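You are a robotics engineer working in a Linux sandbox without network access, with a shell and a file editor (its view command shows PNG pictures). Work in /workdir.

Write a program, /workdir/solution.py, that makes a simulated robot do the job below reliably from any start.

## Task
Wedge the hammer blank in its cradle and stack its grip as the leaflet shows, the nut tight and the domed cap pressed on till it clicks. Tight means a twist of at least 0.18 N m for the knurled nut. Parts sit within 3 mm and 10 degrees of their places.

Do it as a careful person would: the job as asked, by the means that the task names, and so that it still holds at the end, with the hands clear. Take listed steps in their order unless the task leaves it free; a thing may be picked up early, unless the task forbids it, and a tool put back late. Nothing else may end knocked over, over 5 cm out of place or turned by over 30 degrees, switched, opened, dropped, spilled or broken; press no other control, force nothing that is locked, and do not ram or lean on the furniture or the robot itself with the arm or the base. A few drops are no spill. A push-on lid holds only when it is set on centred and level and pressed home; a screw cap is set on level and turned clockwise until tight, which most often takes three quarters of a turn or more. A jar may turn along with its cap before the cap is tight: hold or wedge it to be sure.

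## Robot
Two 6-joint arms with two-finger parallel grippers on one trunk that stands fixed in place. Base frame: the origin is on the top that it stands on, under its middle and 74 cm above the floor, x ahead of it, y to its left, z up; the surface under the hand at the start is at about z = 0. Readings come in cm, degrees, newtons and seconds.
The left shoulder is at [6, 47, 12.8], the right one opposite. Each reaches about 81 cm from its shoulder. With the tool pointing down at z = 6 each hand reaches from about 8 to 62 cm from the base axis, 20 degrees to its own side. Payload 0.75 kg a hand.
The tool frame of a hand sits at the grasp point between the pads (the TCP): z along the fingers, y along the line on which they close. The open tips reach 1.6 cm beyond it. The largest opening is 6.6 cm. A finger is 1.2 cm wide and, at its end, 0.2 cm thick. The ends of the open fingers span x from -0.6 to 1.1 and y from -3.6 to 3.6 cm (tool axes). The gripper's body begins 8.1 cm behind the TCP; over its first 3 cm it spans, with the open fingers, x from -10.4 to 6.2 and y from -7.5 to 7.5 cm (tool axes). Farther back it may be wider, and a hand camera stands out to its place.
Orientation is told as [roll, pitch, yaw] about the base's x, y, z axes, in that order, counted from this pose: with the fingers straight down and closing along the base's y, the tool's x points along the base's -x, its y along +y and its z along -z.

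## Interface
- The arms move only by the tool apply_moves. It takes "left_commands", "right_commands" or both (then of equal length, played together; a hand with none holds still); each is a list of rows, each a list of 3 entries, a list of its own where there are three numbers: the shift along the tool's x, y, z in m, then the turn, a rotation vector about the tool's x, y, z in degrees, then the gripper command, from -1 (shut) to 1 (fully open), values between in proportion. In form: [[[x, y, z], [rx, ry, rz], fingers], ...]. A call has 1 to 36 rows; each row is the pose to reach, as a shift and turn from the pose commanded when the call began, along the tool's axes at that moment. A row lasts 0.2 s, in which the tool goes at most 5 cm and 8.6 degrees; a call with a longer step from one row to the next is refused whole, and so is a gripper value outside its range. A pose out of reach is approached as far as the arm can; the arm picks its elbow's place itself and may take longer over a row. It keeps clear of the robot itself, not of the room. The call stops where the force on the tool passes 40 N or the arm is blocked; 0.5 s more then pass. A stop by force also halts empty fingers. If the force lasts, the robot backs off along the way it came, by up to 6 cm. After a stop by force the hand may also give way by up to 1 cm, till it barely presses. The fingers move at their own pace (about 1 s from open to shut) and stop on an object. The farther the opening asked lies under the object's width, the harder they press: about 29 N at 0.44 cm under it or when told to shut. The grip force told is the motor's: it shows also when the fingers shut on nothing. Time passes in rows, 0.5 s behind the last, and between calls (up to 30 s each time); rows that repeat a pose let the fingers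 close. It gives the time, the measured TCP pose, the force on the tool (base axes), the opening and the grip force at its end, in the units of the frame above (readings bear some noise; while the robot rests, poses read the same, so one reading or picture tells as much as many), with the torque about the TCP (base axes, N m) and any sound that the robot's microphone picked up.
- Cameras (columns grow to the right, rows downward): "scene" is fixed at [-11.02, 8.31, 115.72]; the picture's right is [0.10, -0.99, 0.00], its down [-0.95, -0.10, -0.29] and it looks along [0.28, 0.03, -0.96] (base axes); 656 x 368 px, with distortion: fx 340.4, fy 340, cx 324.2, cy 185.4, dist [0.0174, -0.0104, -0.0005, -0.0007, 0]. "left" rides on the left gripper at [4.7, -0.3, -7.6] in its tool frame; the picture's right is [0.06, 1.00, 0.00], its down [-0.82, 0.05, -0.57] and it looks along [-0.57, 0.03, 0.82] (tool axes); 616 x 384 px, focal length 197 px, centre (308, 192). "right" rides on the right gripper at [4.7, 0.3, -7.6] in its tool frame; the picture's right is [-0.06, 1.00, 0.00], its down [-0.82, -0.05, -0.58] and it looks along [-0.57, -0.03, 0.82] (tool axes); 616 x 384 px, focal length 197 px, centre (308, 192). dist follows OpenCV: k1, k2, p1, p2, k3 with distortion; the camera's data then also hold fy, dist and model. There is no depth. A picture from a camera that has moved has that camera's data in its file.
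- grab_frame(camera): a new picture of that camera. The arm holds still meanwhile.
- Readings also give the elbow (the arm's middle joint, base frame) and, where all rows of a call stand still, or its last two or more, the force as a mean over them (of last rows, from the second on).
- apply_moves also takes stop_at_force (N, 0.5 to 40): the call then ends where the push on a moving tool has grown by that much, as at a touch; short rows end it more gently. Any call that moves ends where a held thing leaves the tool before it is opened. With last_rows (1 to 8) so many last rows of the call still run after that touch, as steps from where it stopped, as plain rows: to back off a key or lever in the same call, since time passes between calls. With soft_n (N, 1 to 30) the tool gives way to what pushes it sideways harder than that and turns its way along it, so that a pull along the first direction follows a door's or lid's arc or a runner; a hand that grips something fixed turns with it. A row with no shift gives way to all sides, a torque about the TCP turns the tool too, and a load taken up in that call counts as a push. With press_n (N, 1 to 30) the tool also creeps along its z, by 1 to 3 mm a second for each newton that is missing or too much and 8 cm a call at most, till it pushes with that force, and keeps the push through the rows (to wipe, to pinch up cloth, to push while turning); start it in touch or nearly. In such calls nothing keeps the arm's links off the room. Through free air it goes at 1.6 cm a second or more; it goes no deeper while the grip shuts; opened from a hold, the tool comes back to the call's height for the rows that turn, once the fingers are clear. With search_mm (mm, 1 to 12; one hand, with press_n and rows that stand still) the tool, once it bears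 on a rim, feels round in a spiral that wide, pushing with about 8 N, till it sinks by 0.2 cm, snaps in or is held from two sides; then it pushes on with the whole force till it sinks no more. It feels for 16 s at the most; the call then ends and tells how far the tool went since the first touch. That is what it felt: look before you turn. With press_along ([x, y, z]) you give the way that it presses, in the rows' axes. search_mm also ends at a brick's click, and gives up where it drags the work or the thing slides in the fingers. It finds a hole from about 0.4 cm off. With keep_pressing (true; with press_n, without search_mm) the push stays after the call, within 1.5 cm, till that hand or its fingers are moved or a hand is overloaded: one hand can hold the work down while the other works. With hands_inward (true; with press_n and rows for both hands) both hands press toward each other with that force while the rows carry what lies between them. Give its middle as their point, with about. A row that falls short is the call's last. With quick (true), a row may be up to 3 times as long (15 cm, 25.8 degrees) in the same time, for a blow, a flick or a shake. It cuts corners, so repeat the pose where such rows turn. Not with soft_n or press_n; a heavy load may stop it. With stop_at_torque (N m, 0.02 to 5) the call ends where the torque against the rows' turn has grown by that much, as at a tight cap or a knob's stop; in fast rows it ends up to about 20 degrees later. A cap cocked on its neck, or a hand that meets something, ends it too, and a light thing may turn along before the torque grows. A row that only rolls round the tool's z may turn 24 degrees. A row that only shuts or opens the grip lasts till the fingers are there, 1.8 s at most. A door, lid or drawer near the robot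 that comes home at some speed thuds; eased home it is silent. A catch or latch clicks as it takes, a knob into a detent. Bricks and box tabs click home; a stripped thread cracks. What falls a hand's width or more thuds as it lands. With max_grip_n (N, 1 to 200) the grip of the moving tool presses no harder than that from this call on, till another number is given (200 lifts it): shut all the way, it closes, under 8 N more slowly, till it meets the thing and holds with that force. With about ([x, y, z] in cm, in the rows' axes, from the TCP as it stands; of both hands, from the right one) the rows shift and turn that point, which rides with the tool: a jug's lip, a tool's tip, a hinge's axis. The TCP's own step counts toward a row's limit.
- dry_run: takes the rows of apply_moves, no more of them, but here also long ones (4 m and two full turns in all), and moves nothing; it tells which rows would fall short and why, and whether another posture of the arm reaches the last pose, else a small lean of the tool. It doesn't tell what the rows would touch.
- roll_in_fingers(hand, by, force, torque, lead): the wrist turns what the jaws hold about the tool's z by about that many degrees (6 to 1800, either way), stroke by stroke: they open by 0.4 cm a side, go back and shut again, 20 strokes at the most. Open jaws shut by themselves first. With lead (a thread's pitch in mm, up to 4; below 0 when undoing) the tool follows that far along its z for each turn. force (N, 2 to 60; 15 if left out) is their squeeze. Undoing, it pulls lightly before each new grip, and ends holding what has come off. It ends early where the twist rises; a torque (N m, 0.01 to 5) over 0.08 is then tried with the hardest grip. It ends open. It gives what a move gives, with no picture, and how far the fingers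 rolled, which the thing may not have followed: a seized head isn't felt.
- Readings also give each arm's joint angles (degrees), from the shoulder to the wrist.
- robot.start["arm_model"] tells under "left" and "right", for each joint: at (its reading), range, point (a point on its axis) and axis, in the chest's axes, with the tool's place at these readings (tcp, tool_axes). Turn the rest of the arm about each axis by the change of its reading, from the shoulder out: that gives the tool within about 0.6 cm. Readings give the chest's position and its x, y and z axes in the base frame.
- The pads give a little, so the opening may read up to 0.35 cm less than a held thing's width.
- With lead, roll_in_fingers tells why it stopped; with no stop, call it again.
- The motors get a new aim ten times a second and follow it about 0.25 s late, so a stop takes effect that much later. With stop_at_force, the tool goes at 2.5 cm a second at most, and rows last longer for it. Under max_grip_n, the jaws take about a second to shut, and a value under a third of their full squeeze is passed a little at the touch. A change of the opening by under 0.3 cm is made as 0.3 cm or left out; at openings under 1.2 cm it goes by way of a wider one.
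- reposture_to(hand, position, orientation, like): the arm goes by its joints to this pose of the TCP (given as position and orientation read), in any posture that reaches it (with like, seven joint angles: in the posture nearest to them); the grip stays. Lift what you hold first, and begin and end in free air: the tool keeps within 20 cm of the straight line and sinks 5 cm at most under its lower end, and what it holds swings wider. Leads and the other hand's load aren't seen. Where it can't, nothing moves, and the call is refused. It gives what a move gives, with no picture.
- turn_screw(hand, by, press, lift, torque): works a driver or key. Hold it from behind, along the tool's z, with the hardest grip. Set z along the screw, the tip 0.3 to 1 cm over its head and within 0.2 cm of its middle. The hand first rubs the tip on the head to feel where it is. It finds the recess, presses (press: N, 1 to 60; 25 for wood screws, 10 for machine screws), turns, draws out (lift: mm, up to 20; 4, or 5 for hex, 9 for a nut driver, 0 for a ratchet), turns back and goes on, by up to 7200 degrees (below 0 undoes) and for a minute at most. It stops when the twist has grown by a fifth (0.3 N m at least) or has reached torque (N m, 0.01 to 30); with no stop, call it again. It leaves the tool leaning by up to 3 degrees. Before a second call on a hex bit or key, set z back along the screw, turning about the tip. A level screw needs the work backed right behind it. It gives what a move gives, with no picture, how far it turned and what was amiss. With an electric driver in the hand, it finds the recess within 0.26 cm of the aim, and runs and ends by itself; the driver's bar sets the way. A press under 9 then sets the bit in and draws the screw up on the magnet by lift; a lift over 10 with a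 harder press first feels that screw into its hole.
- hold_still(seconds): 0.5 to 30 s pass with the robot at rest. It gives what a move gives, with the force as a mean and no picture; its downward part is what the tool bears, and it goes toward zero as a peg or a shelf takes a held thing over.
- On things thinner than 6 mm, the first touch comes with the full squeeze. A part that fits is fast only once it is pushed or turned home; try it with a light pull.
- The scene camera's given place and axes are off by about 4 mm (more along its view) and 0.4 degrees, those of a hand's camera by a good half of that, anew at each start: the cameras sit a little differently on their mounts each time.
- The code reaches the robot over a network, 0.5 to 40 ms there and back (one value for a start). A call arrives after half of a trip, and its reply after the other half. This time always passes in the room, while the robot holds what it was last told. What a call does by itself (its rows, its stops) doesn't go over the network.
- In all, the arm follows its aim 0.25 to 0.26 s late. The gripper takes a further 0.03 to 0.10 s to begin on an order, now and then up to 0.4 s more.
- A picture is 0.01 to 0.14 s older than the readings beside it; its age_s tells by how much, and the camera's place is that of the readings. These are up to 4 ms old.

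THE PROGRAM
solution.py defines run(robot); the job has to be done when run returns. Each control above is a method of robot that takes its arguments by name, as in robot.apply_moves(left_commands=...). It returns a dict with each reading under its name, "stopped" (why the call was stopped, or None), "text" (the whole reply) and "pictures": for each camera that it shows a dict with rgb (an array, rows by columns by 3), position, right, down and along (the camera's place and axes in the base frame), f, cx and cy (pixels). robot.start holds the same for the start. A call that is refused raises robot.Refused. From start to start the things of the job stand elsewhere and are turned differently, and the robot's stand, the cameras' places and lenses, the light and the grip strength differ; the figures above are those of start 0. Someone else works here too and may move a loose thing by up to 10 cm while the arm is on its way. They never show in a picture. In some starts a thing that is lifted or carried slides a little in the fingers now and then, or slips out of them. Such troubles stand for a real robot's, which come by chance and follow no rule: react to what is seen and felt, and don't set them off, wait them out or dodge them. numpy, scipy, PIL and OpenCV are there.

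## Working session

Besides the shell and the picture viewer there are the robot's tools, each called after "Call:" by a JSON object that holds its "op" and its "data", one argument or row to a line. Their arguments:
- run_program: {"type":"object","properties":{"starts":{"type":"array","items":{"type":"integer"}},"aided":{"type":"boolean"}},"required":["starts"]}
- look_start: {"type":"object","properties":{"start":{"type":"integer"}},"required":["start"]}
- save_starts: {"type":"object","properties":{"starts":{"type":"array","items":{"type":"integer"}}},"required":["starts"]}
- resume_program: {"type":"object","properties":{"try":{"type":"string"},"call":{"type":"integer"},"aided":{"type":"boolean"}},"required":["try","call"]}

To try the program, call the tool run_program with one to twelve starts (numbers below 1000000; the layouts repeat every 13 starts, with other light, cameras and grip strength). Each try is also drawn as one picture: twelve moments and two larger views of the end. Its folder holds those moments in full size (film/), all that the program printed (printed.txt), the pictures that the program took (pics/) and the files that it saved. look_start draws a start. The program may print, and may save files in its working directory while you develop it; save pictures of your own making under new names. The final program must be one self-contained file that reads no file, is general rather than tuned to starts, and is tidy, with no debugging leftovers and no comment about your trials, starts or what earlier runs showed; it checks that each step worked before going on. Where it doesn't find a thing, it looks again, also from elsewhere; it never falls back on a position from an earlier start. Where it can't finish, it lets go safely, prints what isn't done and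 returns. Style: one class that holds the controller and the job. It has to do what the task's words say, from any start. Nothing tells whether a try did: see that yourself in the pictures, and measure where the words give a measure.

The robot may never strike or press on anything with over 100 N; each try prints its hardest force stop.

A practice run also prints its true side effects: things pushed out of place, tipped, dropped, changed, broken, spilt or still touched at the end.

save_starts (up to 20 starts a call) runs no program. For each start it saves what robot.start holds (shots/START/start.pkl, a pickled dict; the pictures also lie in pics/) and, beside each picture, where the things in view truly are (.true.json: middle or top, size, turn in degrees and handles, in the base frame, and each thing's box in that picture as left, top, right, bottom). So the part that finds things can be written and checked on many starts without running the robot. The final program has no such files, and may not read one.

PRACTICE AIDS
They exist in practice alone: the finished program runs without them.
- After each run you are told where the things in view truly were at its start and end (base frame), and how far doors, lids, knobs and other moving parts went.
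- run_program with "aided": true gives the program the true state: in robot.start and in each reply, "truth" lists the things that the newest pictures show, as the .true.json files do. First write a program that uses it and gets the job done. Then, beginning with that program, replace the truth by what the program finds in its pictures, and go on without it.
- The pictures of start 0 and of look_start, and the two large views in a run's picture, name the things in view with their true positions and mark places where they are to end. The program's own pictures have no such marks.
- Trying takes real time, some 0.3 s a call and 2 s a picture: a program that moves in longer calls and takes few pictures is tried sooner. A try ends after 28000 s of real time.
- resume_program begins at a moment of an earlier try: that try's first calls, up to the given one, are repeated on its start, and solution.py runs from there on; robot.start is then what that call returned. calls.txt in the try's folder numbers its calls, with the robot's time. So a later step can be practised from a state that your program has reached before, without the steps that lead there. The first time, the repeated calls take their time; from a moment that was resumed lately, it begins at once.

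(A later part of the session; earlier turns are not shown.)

View /workdir/tmp/all.png

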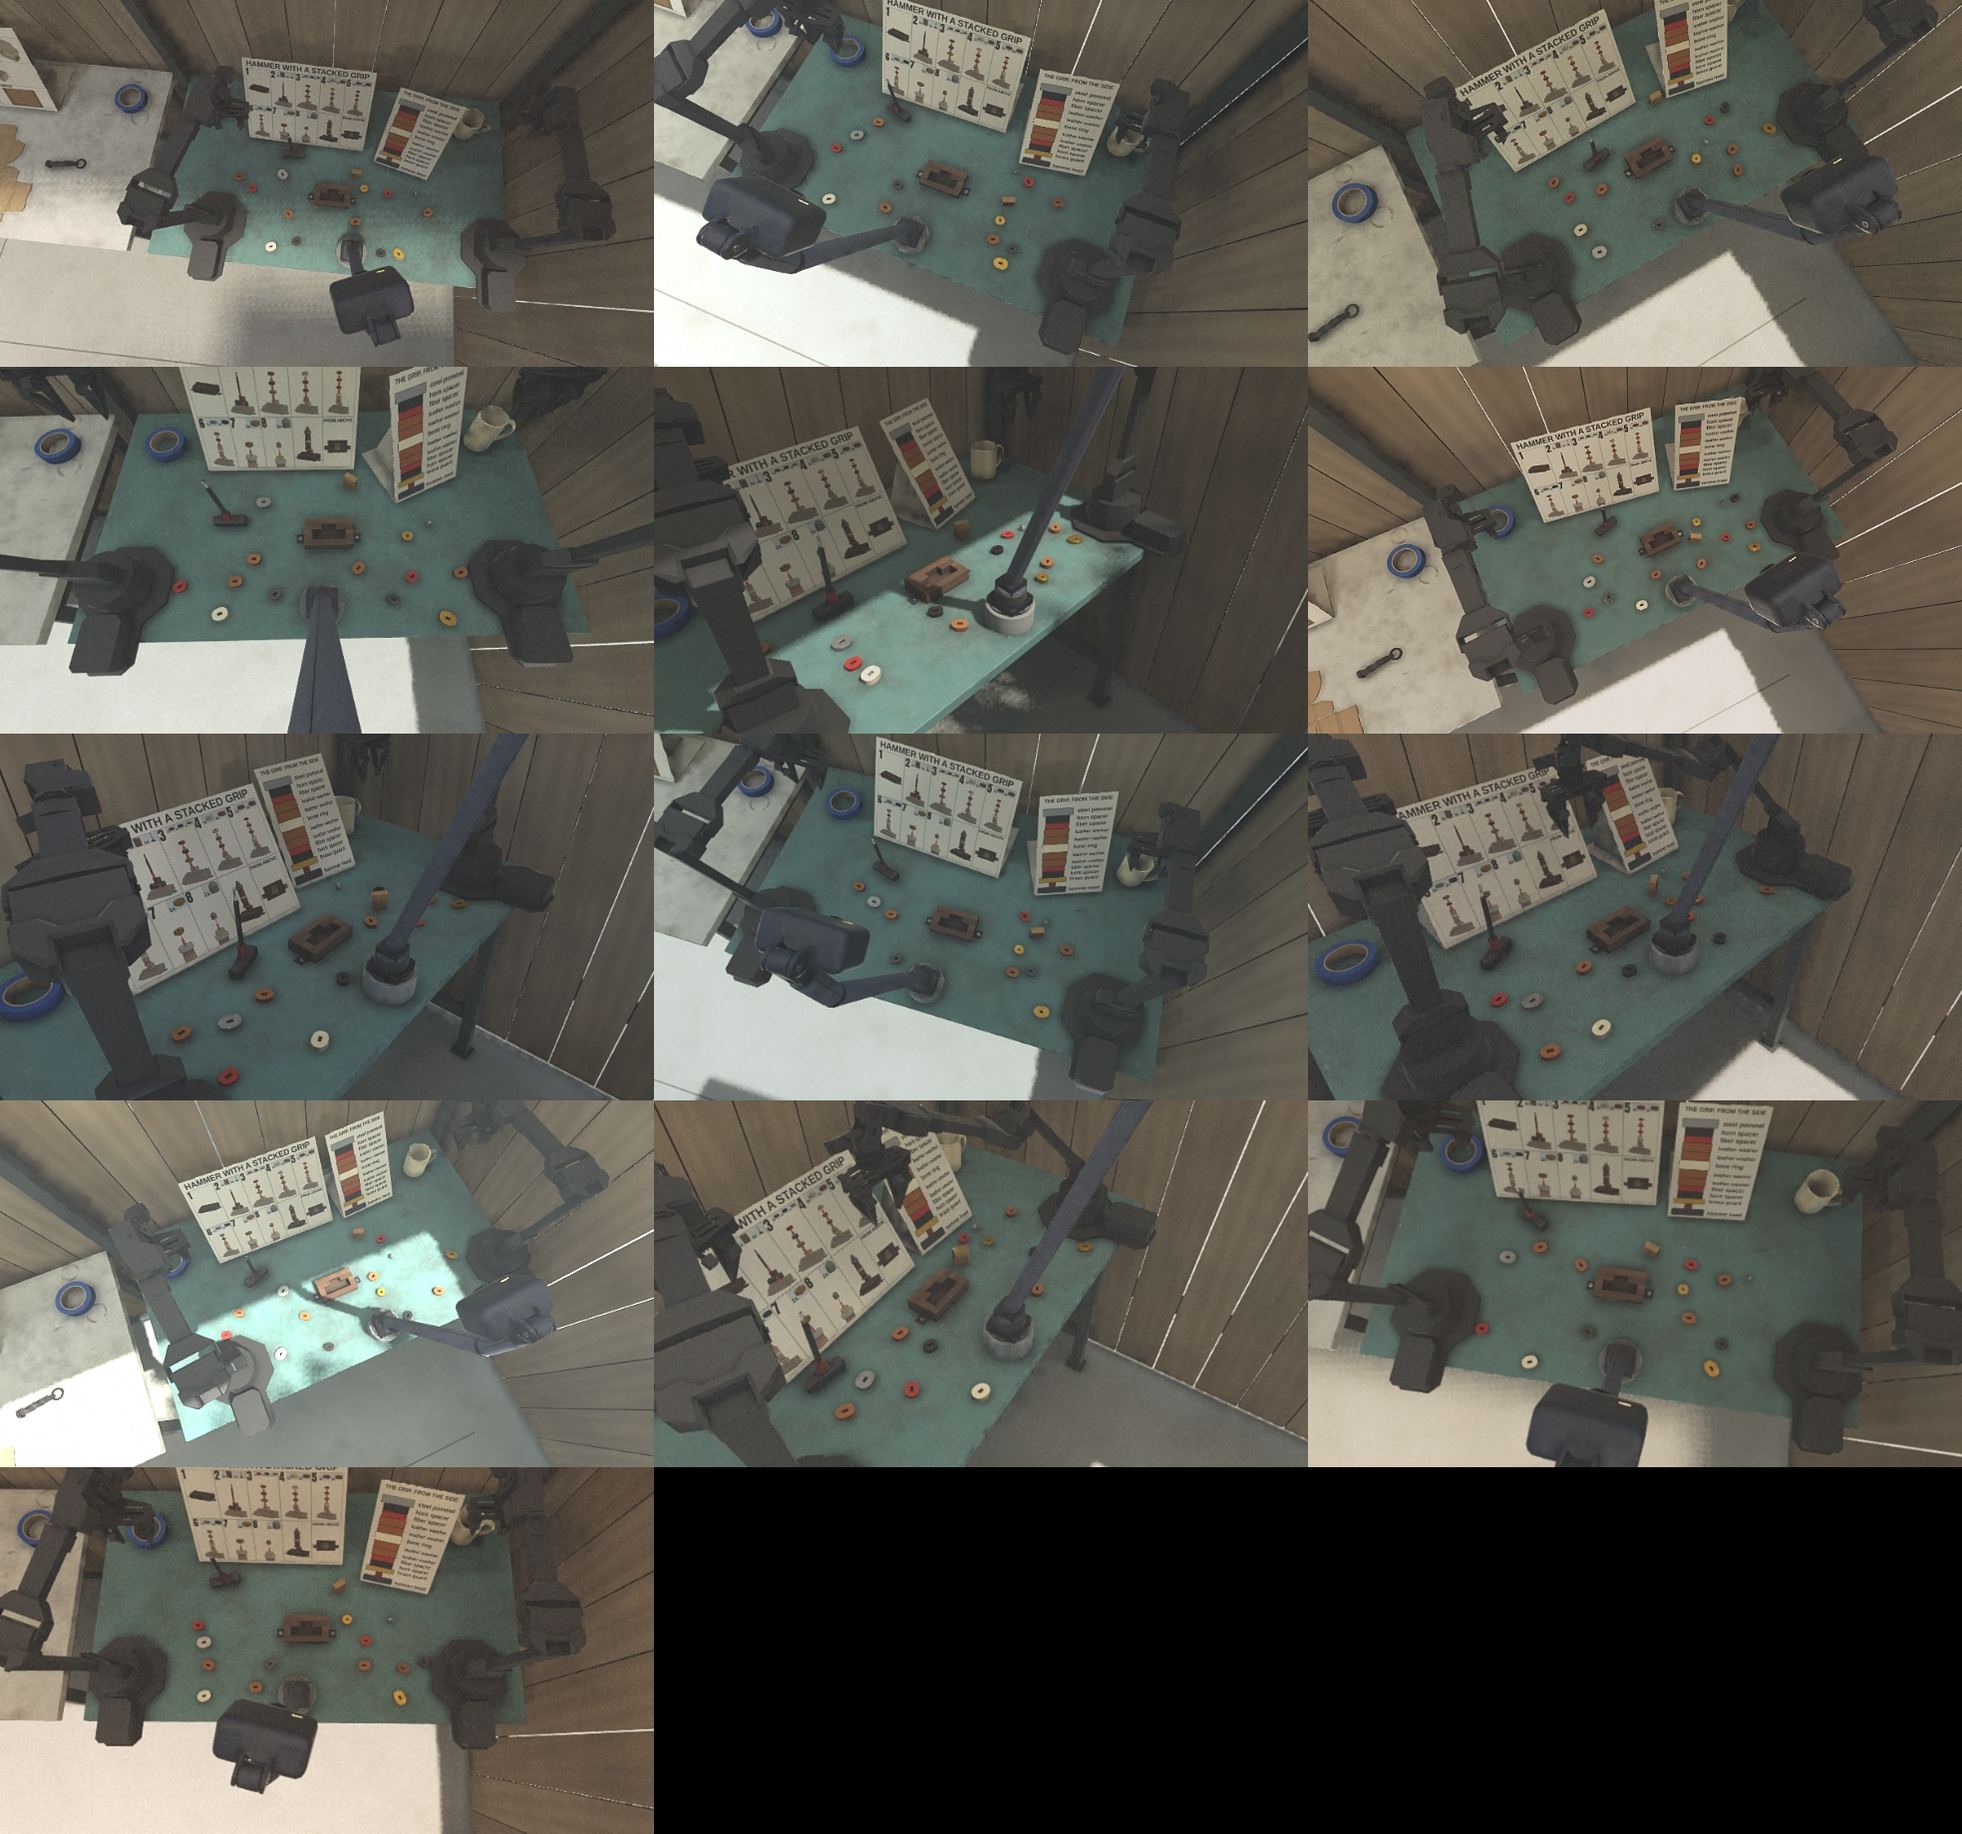

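View /workdir/tmp/s0.png

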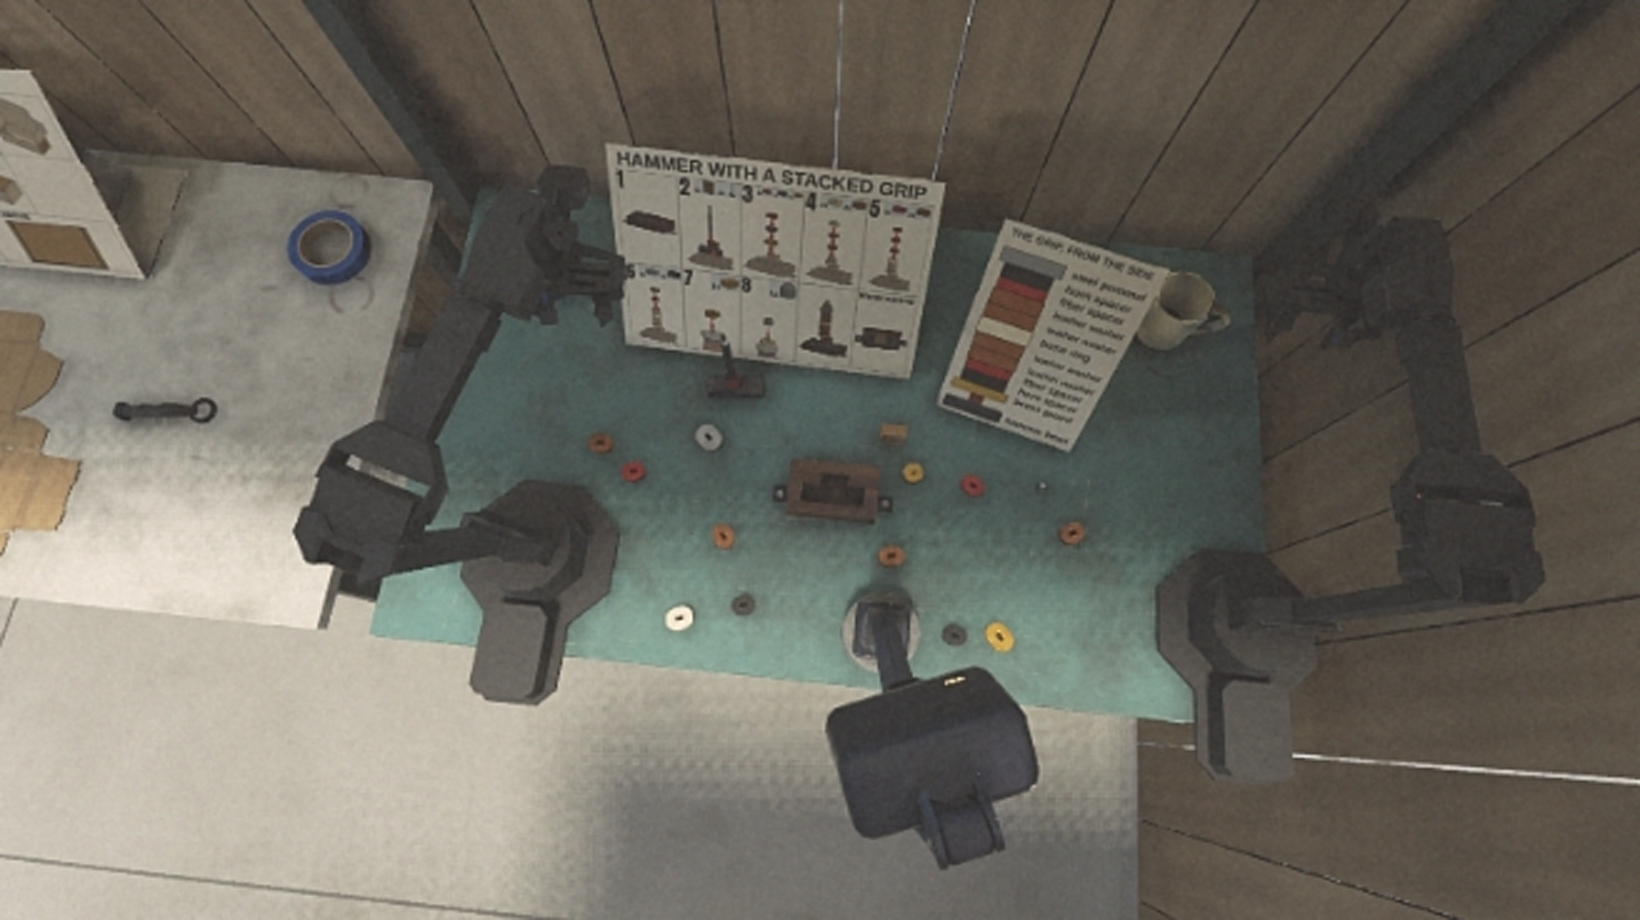

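```bash
cd /workdir; mkdir -p dev; cat > dev/base.py <<'E'
import numpy as np, cv2, pickle, time
from scipy.spatial.transform import Rotation as Rot
R0=np.diag([-1.,1,-1])
def rpy(r,p,y): return Rot.from_euler('xyz',[r,p,y],degrees=True).as_matrix()@R0
def aim(yaw,tilt): return rpy(0,-tilt,yaw)
class B:
    def __init__(s,robot):
        s.r=robot; s.last=robot.start; s.grip={'left':1.,'right':1.}; s.log=[]
    def pose(s,h):
        return np.array(s.last[h+'_position'],float), rpy(*s.last[h+'_orientation'])
    def call(s,name,**kw):
        t=time.time()
        o=getattr(s.r,name)(**kw)
        if 'left_position' in o: s.last=o
        return o
    def move(s,h,p,R=None,grip=None,v=3.0,w=7.,hold=1,**kw):
        p0,Ra=s.pose(h)
        if R is None: R=Ra
        if grip is not None: s.grip[h]=grip
        d=Ra.T@(np.array(p,float)-p0); rv=Rot.from_matrix(Ra.T@R).as_rotvec(degrees=True)
        n=int(min(36-hold,max(1,np.ceil(max(np.linalg.norm(d)/v,np.linalg.norm(rv)/w)))))
        rows=[[list(d*min(i,n)/n/100),list(rv*min(i,n)/n),s.grip[h]] for i in range(1,n+1+hold)]
        o=s.call('apply_moves',**{h+'_commands':rows},**kw)
        print(h,'to',np.round(p,2),'->',o[h+'_position'],o[h+'_orientation'],o[h+'_wrist_force'],o[h+'_grip_width'],o['stopped'],'t',o['time'])
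        return o
    def rel(s,h,d,rv=(0,0,0),n=1,hold=0,grip=None,**kw):
        p0,Ra=s.pose(h)
        if grip is not None: s.grip[h]=grip
        d=Ra.T@np.array(d,float); rv=Ra.T@np.array(rv,float)
        rows=[[list(d*min(i,n)/n/100),list(rv*min(i,n)/n),s.grip[h]] for i in range(1,n+1+hold)]
        o=s.call('apply_moves',**{h+'_commands':rows},**kw)
        print(h,'rel',np.round(Ra@d,2),'->',o[h+'_position'],o[h+'_orientation'],o[h+'_wrist_force'],o[h+'_grip_width'],o['stopped'],'t',o['time'])
        return o
    def snap(s,cam,tag=''):
        o=s.call('grab_frame',camera=cam)
        d={k:v for k,v in o.items() if k!='pictures'}
        d['pic']=dict(o['pictures'][cam]); d['cam']=cam; d['tag']=tag
        s.log.append(d)
        return d
    def save(s):
        pickle.dump(s.log,open('log.pkl','wb'))
E
cat > dev/e1.py <<'E'
def run(robot):
    b=B(robot)
    print([x for x in dir(robot) if not x.startswith('_')])
    t=time.time()
    o=b.move('left',[25,40,32],aim(0,0))
    print(time.time()-t,o.keys(),o['text'],type(o['pictures']),list(o['pictures'].keys()))
    t=time.time()
    d=b.snap('left'); print(time.time()-t,d.keys(),d['text'])
    b.move('left',[22,26,32],aim(0,35)); b.snap('left')
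    b.move('left',[30,25,34],aim(0,35)); b.snap('left')
    b.move('left',[30,12,34],aim(0,35)); b.snap('left')
    b.move('left',[32,12,27],aim(0,35)); b.snap('left')
    b.move('left',[32,4,27],aim(0,35)); b.snap('left')
    b.move('left',[30,6,19],aim(0,35)); b.snap('left')
    b.move('left',[22,8,12],aim(0,0)); b.snap('left')
    b.move('left',[22,8,7],aim(-70,0)); b.snap('left')
    b.move('left',[22,8,30],aim(-70,0)); b.snap('left')
    b.move('left',[25,35,30],aim(-70,0)); b.snap('left')
    b.move('right',[25,-40,30],aim(0,0)); b.snap('right')
    b.move('right',[25,-20,25],aim(0,30)); b.snap('right')
    b.move('right',[22,-15,12],aim(70,0)); b.snap('right')
    b.move('right',[22.6,-20.9,5],aim(70,0)); b.snap('right')
    b.move('right',[22.6,-3,5],aim(70,0)); b.snap('right')
    b.move('right',[27.5,-1,8],aim(70,15)); b.snap('right')
    b.move('right',[20,5,8],aim(70,15)); b.snap('right')
    b.snap('scene')
    b.save()
E
cat dev/base.py dev/e1.py > solution.py
```

```text
(no output)
```

Call:
{"op": "run_program", "data": {
  "starts": [0],
  "aided": true
}}

```text
start 0: the program ran to its end; ended at 34 s after 37 calls; force stops 0; side effects: none; picture: runs/002_start0/film.png
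truly, at the start (base frame, cm): forged hammer blank middle [32.8, 23.6, 9.4], turned -85.0 degrees; oak wedge middle [27.5, 0.5, 2.3], turned -88.0 degrees; brass guard middle [1.3, -15.9, 0.4], turned -136.0 degrees; horn spacer middle [1.9, 18.5, 0.5], turned -65.0 degrees; fiber spacer middle [21.9, -11.4, 0.4], turned -127.0 degrees; leather washer middle [22.6, 41.6, 0.6], turned -90.0 degrees; leather washer middle [10.6, -0.8, 0.6], turned -78.0 degrees; bone ring middle [-0.7, 26.7, 0.6], turned -66.0 degrees; leather washer middle [16.4, -25.2, 0.6], turned -62.0 degrees; leather washer middle [11.1, 22.4, 0.6], turned -142.0 degrees; fiber spacer middle [19.0, 36.3, 0.4], turned -75.0 degrees; horn spacer middle [0.9, -10.0, 0.5], turned -97.0 degrees; steel pommel middle [25.0, 26.4, 0.5], turned -134.0 degrees; knurled nut middle [22.7, -2.9, 0.6], turned -61.0 degrees; domed cap middle [22.6, -20.9, 0.8], turned -70.0 degrees; mug middle [49.0, -39.5, 4.8], turned -99.0 degrees
truly, at the end (base frame, cm): forged hammer blank middle [32.8, 23.6, 9.4], turned -85.0 degrees; oak wedge middle [27.5, 0.5, 2.3], turned -88.0 degrees; brass guard middle [1.3, -15.9, 0.4], turned -136.0 degrees; horn spacer middle [1.9, 18.5, 0.5], turned -65.0 degrees; fiber spacer middle [21.9, -11.4, 0.4], turned -127.0 degrees; leather washer middle [22.6, 41.6, 0.6], turned -90.0 degrees; leather washer middle [10.6, -0.8, 0.6], turned -78.0 degrees; bone ring middle [-0.7, 26.7, 0.6], turned -66.0 degrees; leather washer middle [16.4, -25.2, 0.6], turned -62.0 degrees; leather washer middle [11.1, 22.4, 0.6], turned -142.0 degrees; fiber spacer middle [19.0, 36.3, 0.4], turned -75.0 degrees; horn spacer middle [0.9, -10.0, 0.5], turned -97.0 degrees; steel pommel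 middle [25.0, 26.4, 0.5], turned -134.0 degrees; knurled nut middle [22.7, -2.9, 0.6], turned -61.0 degrees; domed cap middle [22.6, -20.9, 0.8], turned -70.0 degrees; grip chart middle [40.1, -17.6, 13.3], turned -105.0 degrees
7]
left_moment: [-0.12, -0.08, -0.1]
left_grip_width: 6.59
left_grip_force: 0.1
left_joint angles: [19.9, -26.4, 0.0, 98.6, 0.0, 108.4, 19.8]
left_elbow: [-1.51, 49.7, 42.3]
right_position: [39.47, -47.0, 20.22]
right_orientation: [-0.1, 1.1, 0.3]
right_wrist_force: [0.0, 0.5, 0.2]
right_moment: [-0.03, -0.05, -0.01]
right_grip_width: 6.59
right_grip_force: 0.1
right_joint angles: [0.1, -3.7, 0.0, 99.3, -0.1, 85.5, -0.3]
right_elbow: [10.01, -47.0, 43.1]
left joints allow a turn about the tool's z of: [190.0, -150.0]
chest position: [0.01, -0.01, 12.81]
chest axes: [[1.0, 0.0, 0.0], [0.0, 1.0, 0.0], [0.0, 0.0, 1.0]] <class 'dict'> []
0.4194495677947998 dict_keys(['stopped', 'text', 'taken', 'truth', 'pic', 'cam', 'tag']) taken
left to [22 26 32] -> [21.93, 26.06, 32.69] [-0.2, -35.8, 0.1] [0.5, 0.0, 3.0] 6.59 None t 3.5
left to [30 25 34] -> [29.61, 24.92, 33.49] [0.9, -35.2, -0.2] [-4.1, 2.7, -4.9] 6.59 None t 4.9
left to [30 12 34] -> [30.29, 12.02, 34.0] [0.4, -34.7, -0.6] [-1.4, 7.5, -5.6] 6.59 None t 6.7
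left to [32 12 27] -> [31.9, 11.45, 26.75] [0.4, -34.6, -0.7] [3.2, -8.1, 3.5] 6.59 None t 8.1
left to [32  4 27] -> [32.3, 4.41, 27.46] [-0.5, -35.2, 1.2] [-3.4, 9.7, -4.6] 6.59 None t 9.5
left to [30  6 19] -> [30.28, 6.01, 18.45] [0.9, -35.2, -0.5] [3.9, -9.1, 2.2] 6.59 None t 10.9
left to [22  8 12] -> [21.75, 7.72, 12.35] [-0.8, -0.3, -0.1] [2.4, -6.5, 1.7] 6.59 None t 12.9
left to [22  8  7] -> [22.02, 7.84, 7.63] [-0.1, -0.7, -70.1] [-0.4, -1.0, 3.1] 6.59 None t 15.7
left to [22  8 30] -> [22.1, 8.16, 29.4] [0.1, 0.7, -70.0] [-3.7, 8.8, -6.8] 6.59 None t 18.1
left to [25 35 30] -> [25.01, 34.7, 29.99] [-0.4, -0.5, -70.2] [3.0, -3.0, 3.0] 6.59 None t 20.9
right to [ 25 -40  30] -> [24.94, -40.22, 29.6] [-0.4, 0.6, 0.1] [0.7, -1.2, -3.7] 6.59 None t 23.1
right to [ 25 -20  25] -> [25.09, -34.29, 28.8] [-0.6, -8.7, -0.9] [-0.8, 2.0, -1.1] 6.59 stopped in row 4 (right hand): the arm was blocked; the commanded pose is now the measured one t 24.4
right to [ 22 -15  12] -> [22.36, -15.37, 12.15] [-0.6, 0.2, 69.3] [-2.9, -5.7, -1.0] 6.59 None t 27.4
right to [ 22.6 -20.9   5. ] -> [22.55, -20.17, 4.84] [0.2, 0.1, 70.5] [2.5, 5.2, -0.7] 6.59 None t 29.0
right to [22.6 -3.   5. ] -> [22.78, -3.65, 5.37] [-0.2, -0.1, 70.1] [-2.8, -7.9, -0.5] 6.59 None t 31.0
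right to [27.5 -1.   8. ] -> [27.21, -0.8, 7.07] [0.0, -14.0, 69.8] [2.8, 7.0, -1.5] 6.59 None t 32.4
right to [20  5  8] -> [20.43, 4.64, 8.9] [-0.2, -15.5, 70.1] [-3.0, -9.8, -0.8] 6.59 None t 34.0
```

```bash
cd /workdir; ls runs/002_start0 runs/002_start0/pics runs/002_start0/film; head -30 runs/002_start0/printed.txt; head -5 runs/002_start0/calls.txt; cat > dev/mont.py <<'E'
import sys,cv2,numpy as np
def mont(files,out,cols=2,sc=1.5):
    ims=[cv2.imread(f) if isinstance(f,str) else f for f in files]
    ims=[cv2.resize(i,None,fx=sc,fy=sc,interpolation=cv2.INTER_CUBIC) for i in ims]
    H=max(i.shape[0] for i in ims);W=max(i.shape[1] for i in ims)
    rows=(len(ims)+cols-1)//cols
    o=np.zeros((rows*H,cols*W,3),np.uint8)
    for k,i in enumerate(ims):
        o[k//cols*H:k//cols*H+i.shape[0],k%cols*W:k%cols*W+i.shape[1]]=i
        if isinstance(files[k],str): cv2.putText(o,files[k].split('/')[-1],(k%cols*W+3,k//cols*H+14),0,.5,(0,255,255),1)
    cv2.imwrite(out,o)
if __name__=='__main__':
    mont(sys.argv[4:],sys.argv[1],int(sys.argv[2]),float(sys.argv[3]))
E
```

```text
runs/002_start0:
calls.txt
film
film.png
log.pkl
pics
printed.txt
solution.py

runs/002_start0/film:
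00_0s.png
01_7s.png
02_7s.png
03_13s.png
04_18s.png
05_18s.png
06_23s.png
07_23s.png
08_29s.png
09_34s.png
10_34s.png
11_34s.png

runs/002_start0/pics:
000_left.json
000_left.png
000_right.json
000_right.png
000_scene.json
000_scene.png
002_left.json
002_left.png
004_left.json
004_left.png
006_left.json
006_left.png
009_left.json
009_left.png
011_left.json
011_left.png
013_left.json
013_left.png
015_left.json
015_left.png
018_left.json
018_left.png
020_left.json
020_left.png
023_left.json
023_left.png
025_left.json
025_left.png
027_right.json
027_right.png
030_right.json
030_right.png
032_right.json
032_right.png
035_right.json
035_right.png
037_right.json
037_right.png
039_right.json
039_right.png
041_right.json
041_right.png
042_scene.json
042_scene.png
['Refused', 'start']
left to [25 40 32] -> [25.11, 40.08, 31.51] [0.2, 0.6, -0.1] [0.2, 0.4, -3.7] 6.59 None t 1.5
0.897381067276001 dict_keys(['stopped', 'text', 'time', 'left_position', 'left_orientation', 'left_wrist_force', 'left_moment', 'left_grip_width', 'left_grip_force', 'left_joint angles', 'left_elbow', 'right_position', 'right_orientation', 'right_wrist_force', 'right_moment', 'right_grip_width', 'right_grip_force', 'right_joint angles', 'right_elbow', "left joints allow a turn about the tool's z of", 'chest position', 'chest axes', 'truth', 'pictures']) time: 1.5
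left_position: [25.11, 40.08, 31.51]
left_orientation: [0.2, 0.6, -0.1]
left_wrist_force: [0.2, 0.4, -3.7]
left_moment: [-0.12, -0.08, -0.1]
left_grip_width: 6.59
left_grip_force: 0.1
left_joint angles: [19.9, -26.4, 0.0, 98.6, 0.0, 108.4, 19.8]
left_elbow: [-1.51, 49.7, 42.3]
right_position: [39.47, -47.0, 20.22]
right_orientation: [-0.1, 1.1, 0.3]
right_wrist_force: [0.0, 0.5, 0.2]
right_moment: [-0.03, -0.05, -0.01]
right_grip_width: 6.59
right_grip_force: 0.1
right_joint angles: [0.1, -3.7, 0.0, 99.3, -0.1, 85.5, -0.3]
right_elbow: [10.01, -47.0, 43.1]
left joints allow a turn about the tool's z of: [190.0, -150.0]
chest position: [0.01, -0.01, 12.81]
chest axes: [[1.0, 0.0, 0.0], [0.0, 1.0, 0.0], [0.0, 0.0, 1.0]] <class 'dict'> []
0.4194495677947998 dict_keys(['stopped', 'text', 'taken', 'truth', 'pic', 'cam', 'tag']) taken
left to [22 26 32] -> [21.93, 26.06, 32.69] [-0.2, -35.8, 0.1] [0.5, 0.0, 3.0] 6.59 None t 3.5
left to [30 25 34] -> [29.61, 24.92, 33.49] [0.9, -35.2, -0.2] [-4.1, 2.7, -4.9] 6.59 None t 4.9
left to [30 12 34] -> [30.29, 12.02, 34.0] [0.4, -34.7, -0.6] [-1.4, 7.5, -5.6] 6.59 None t 6.7
left to [32 12 27] -> [31.9, 11.45, 26.75] [0.4, -34.6, -0.7] [3.2, -8.1, 3.5] 6.59 None t 8.1
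left to [32  4 27] -> [32.3, 4.41, 27.46] [-0.5, -35.2, 1.2] [-3.4, 9.7, -4.6] 6.59 None t 9.5
left to [30  6 19] -> [30.28, 6.01, 18.45] [0.9, -35.2, -0.5] [3.9, -9.1, 2.2] 6.59 None t 10.9
left to [22  8 12] -> [21.75, 7.72, 12.35] [-0.8, -0.3, -0.1] [2.4, -6.5, 1.7] 6.59 None t 12.9
1 1.5 s apply_moves
2 1.6 s grab_frame
3 3.5 s apply_moves
4 3.6 s grab_frame
5 4.9 s apply_moves
```

View /workdir/runs/002_start0/film.png

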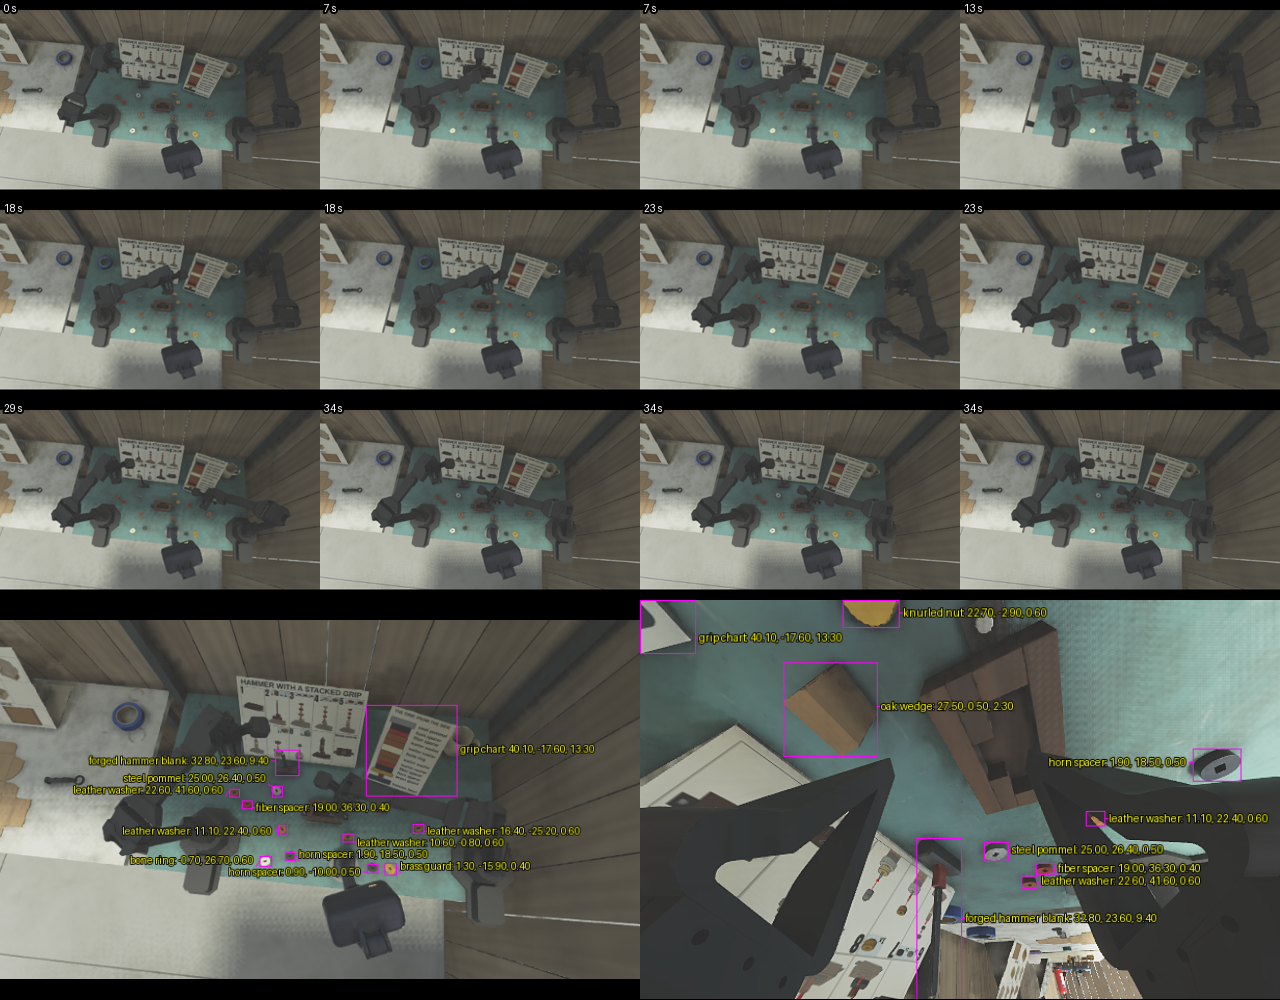

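```bash
cd /workdir; python3 - <<'E'
import cv2,sys
sys.path.insert(0,'dev')
from mont import mont
P='runs/002_start0/pics/'
mont([cv2.imread(P+f'{n}_left.png')[::-1,::-1] for n in ['006','009','011','013','015','004']],'tmp/a.png',2,1.6)
mont([P+f for f in ['018_left.png','020_left.png','023_left.png','025_left.png','027_right.png','030_right.png']],'tmp/b.png',2,1.6)
mont([P+f for f in ['032_right.png','035_right.png','037_right.png','039_right.png','041_right.png','002_left.png']],'tmp/c.png',2,1.6)
E
```

```text
(no output)
```

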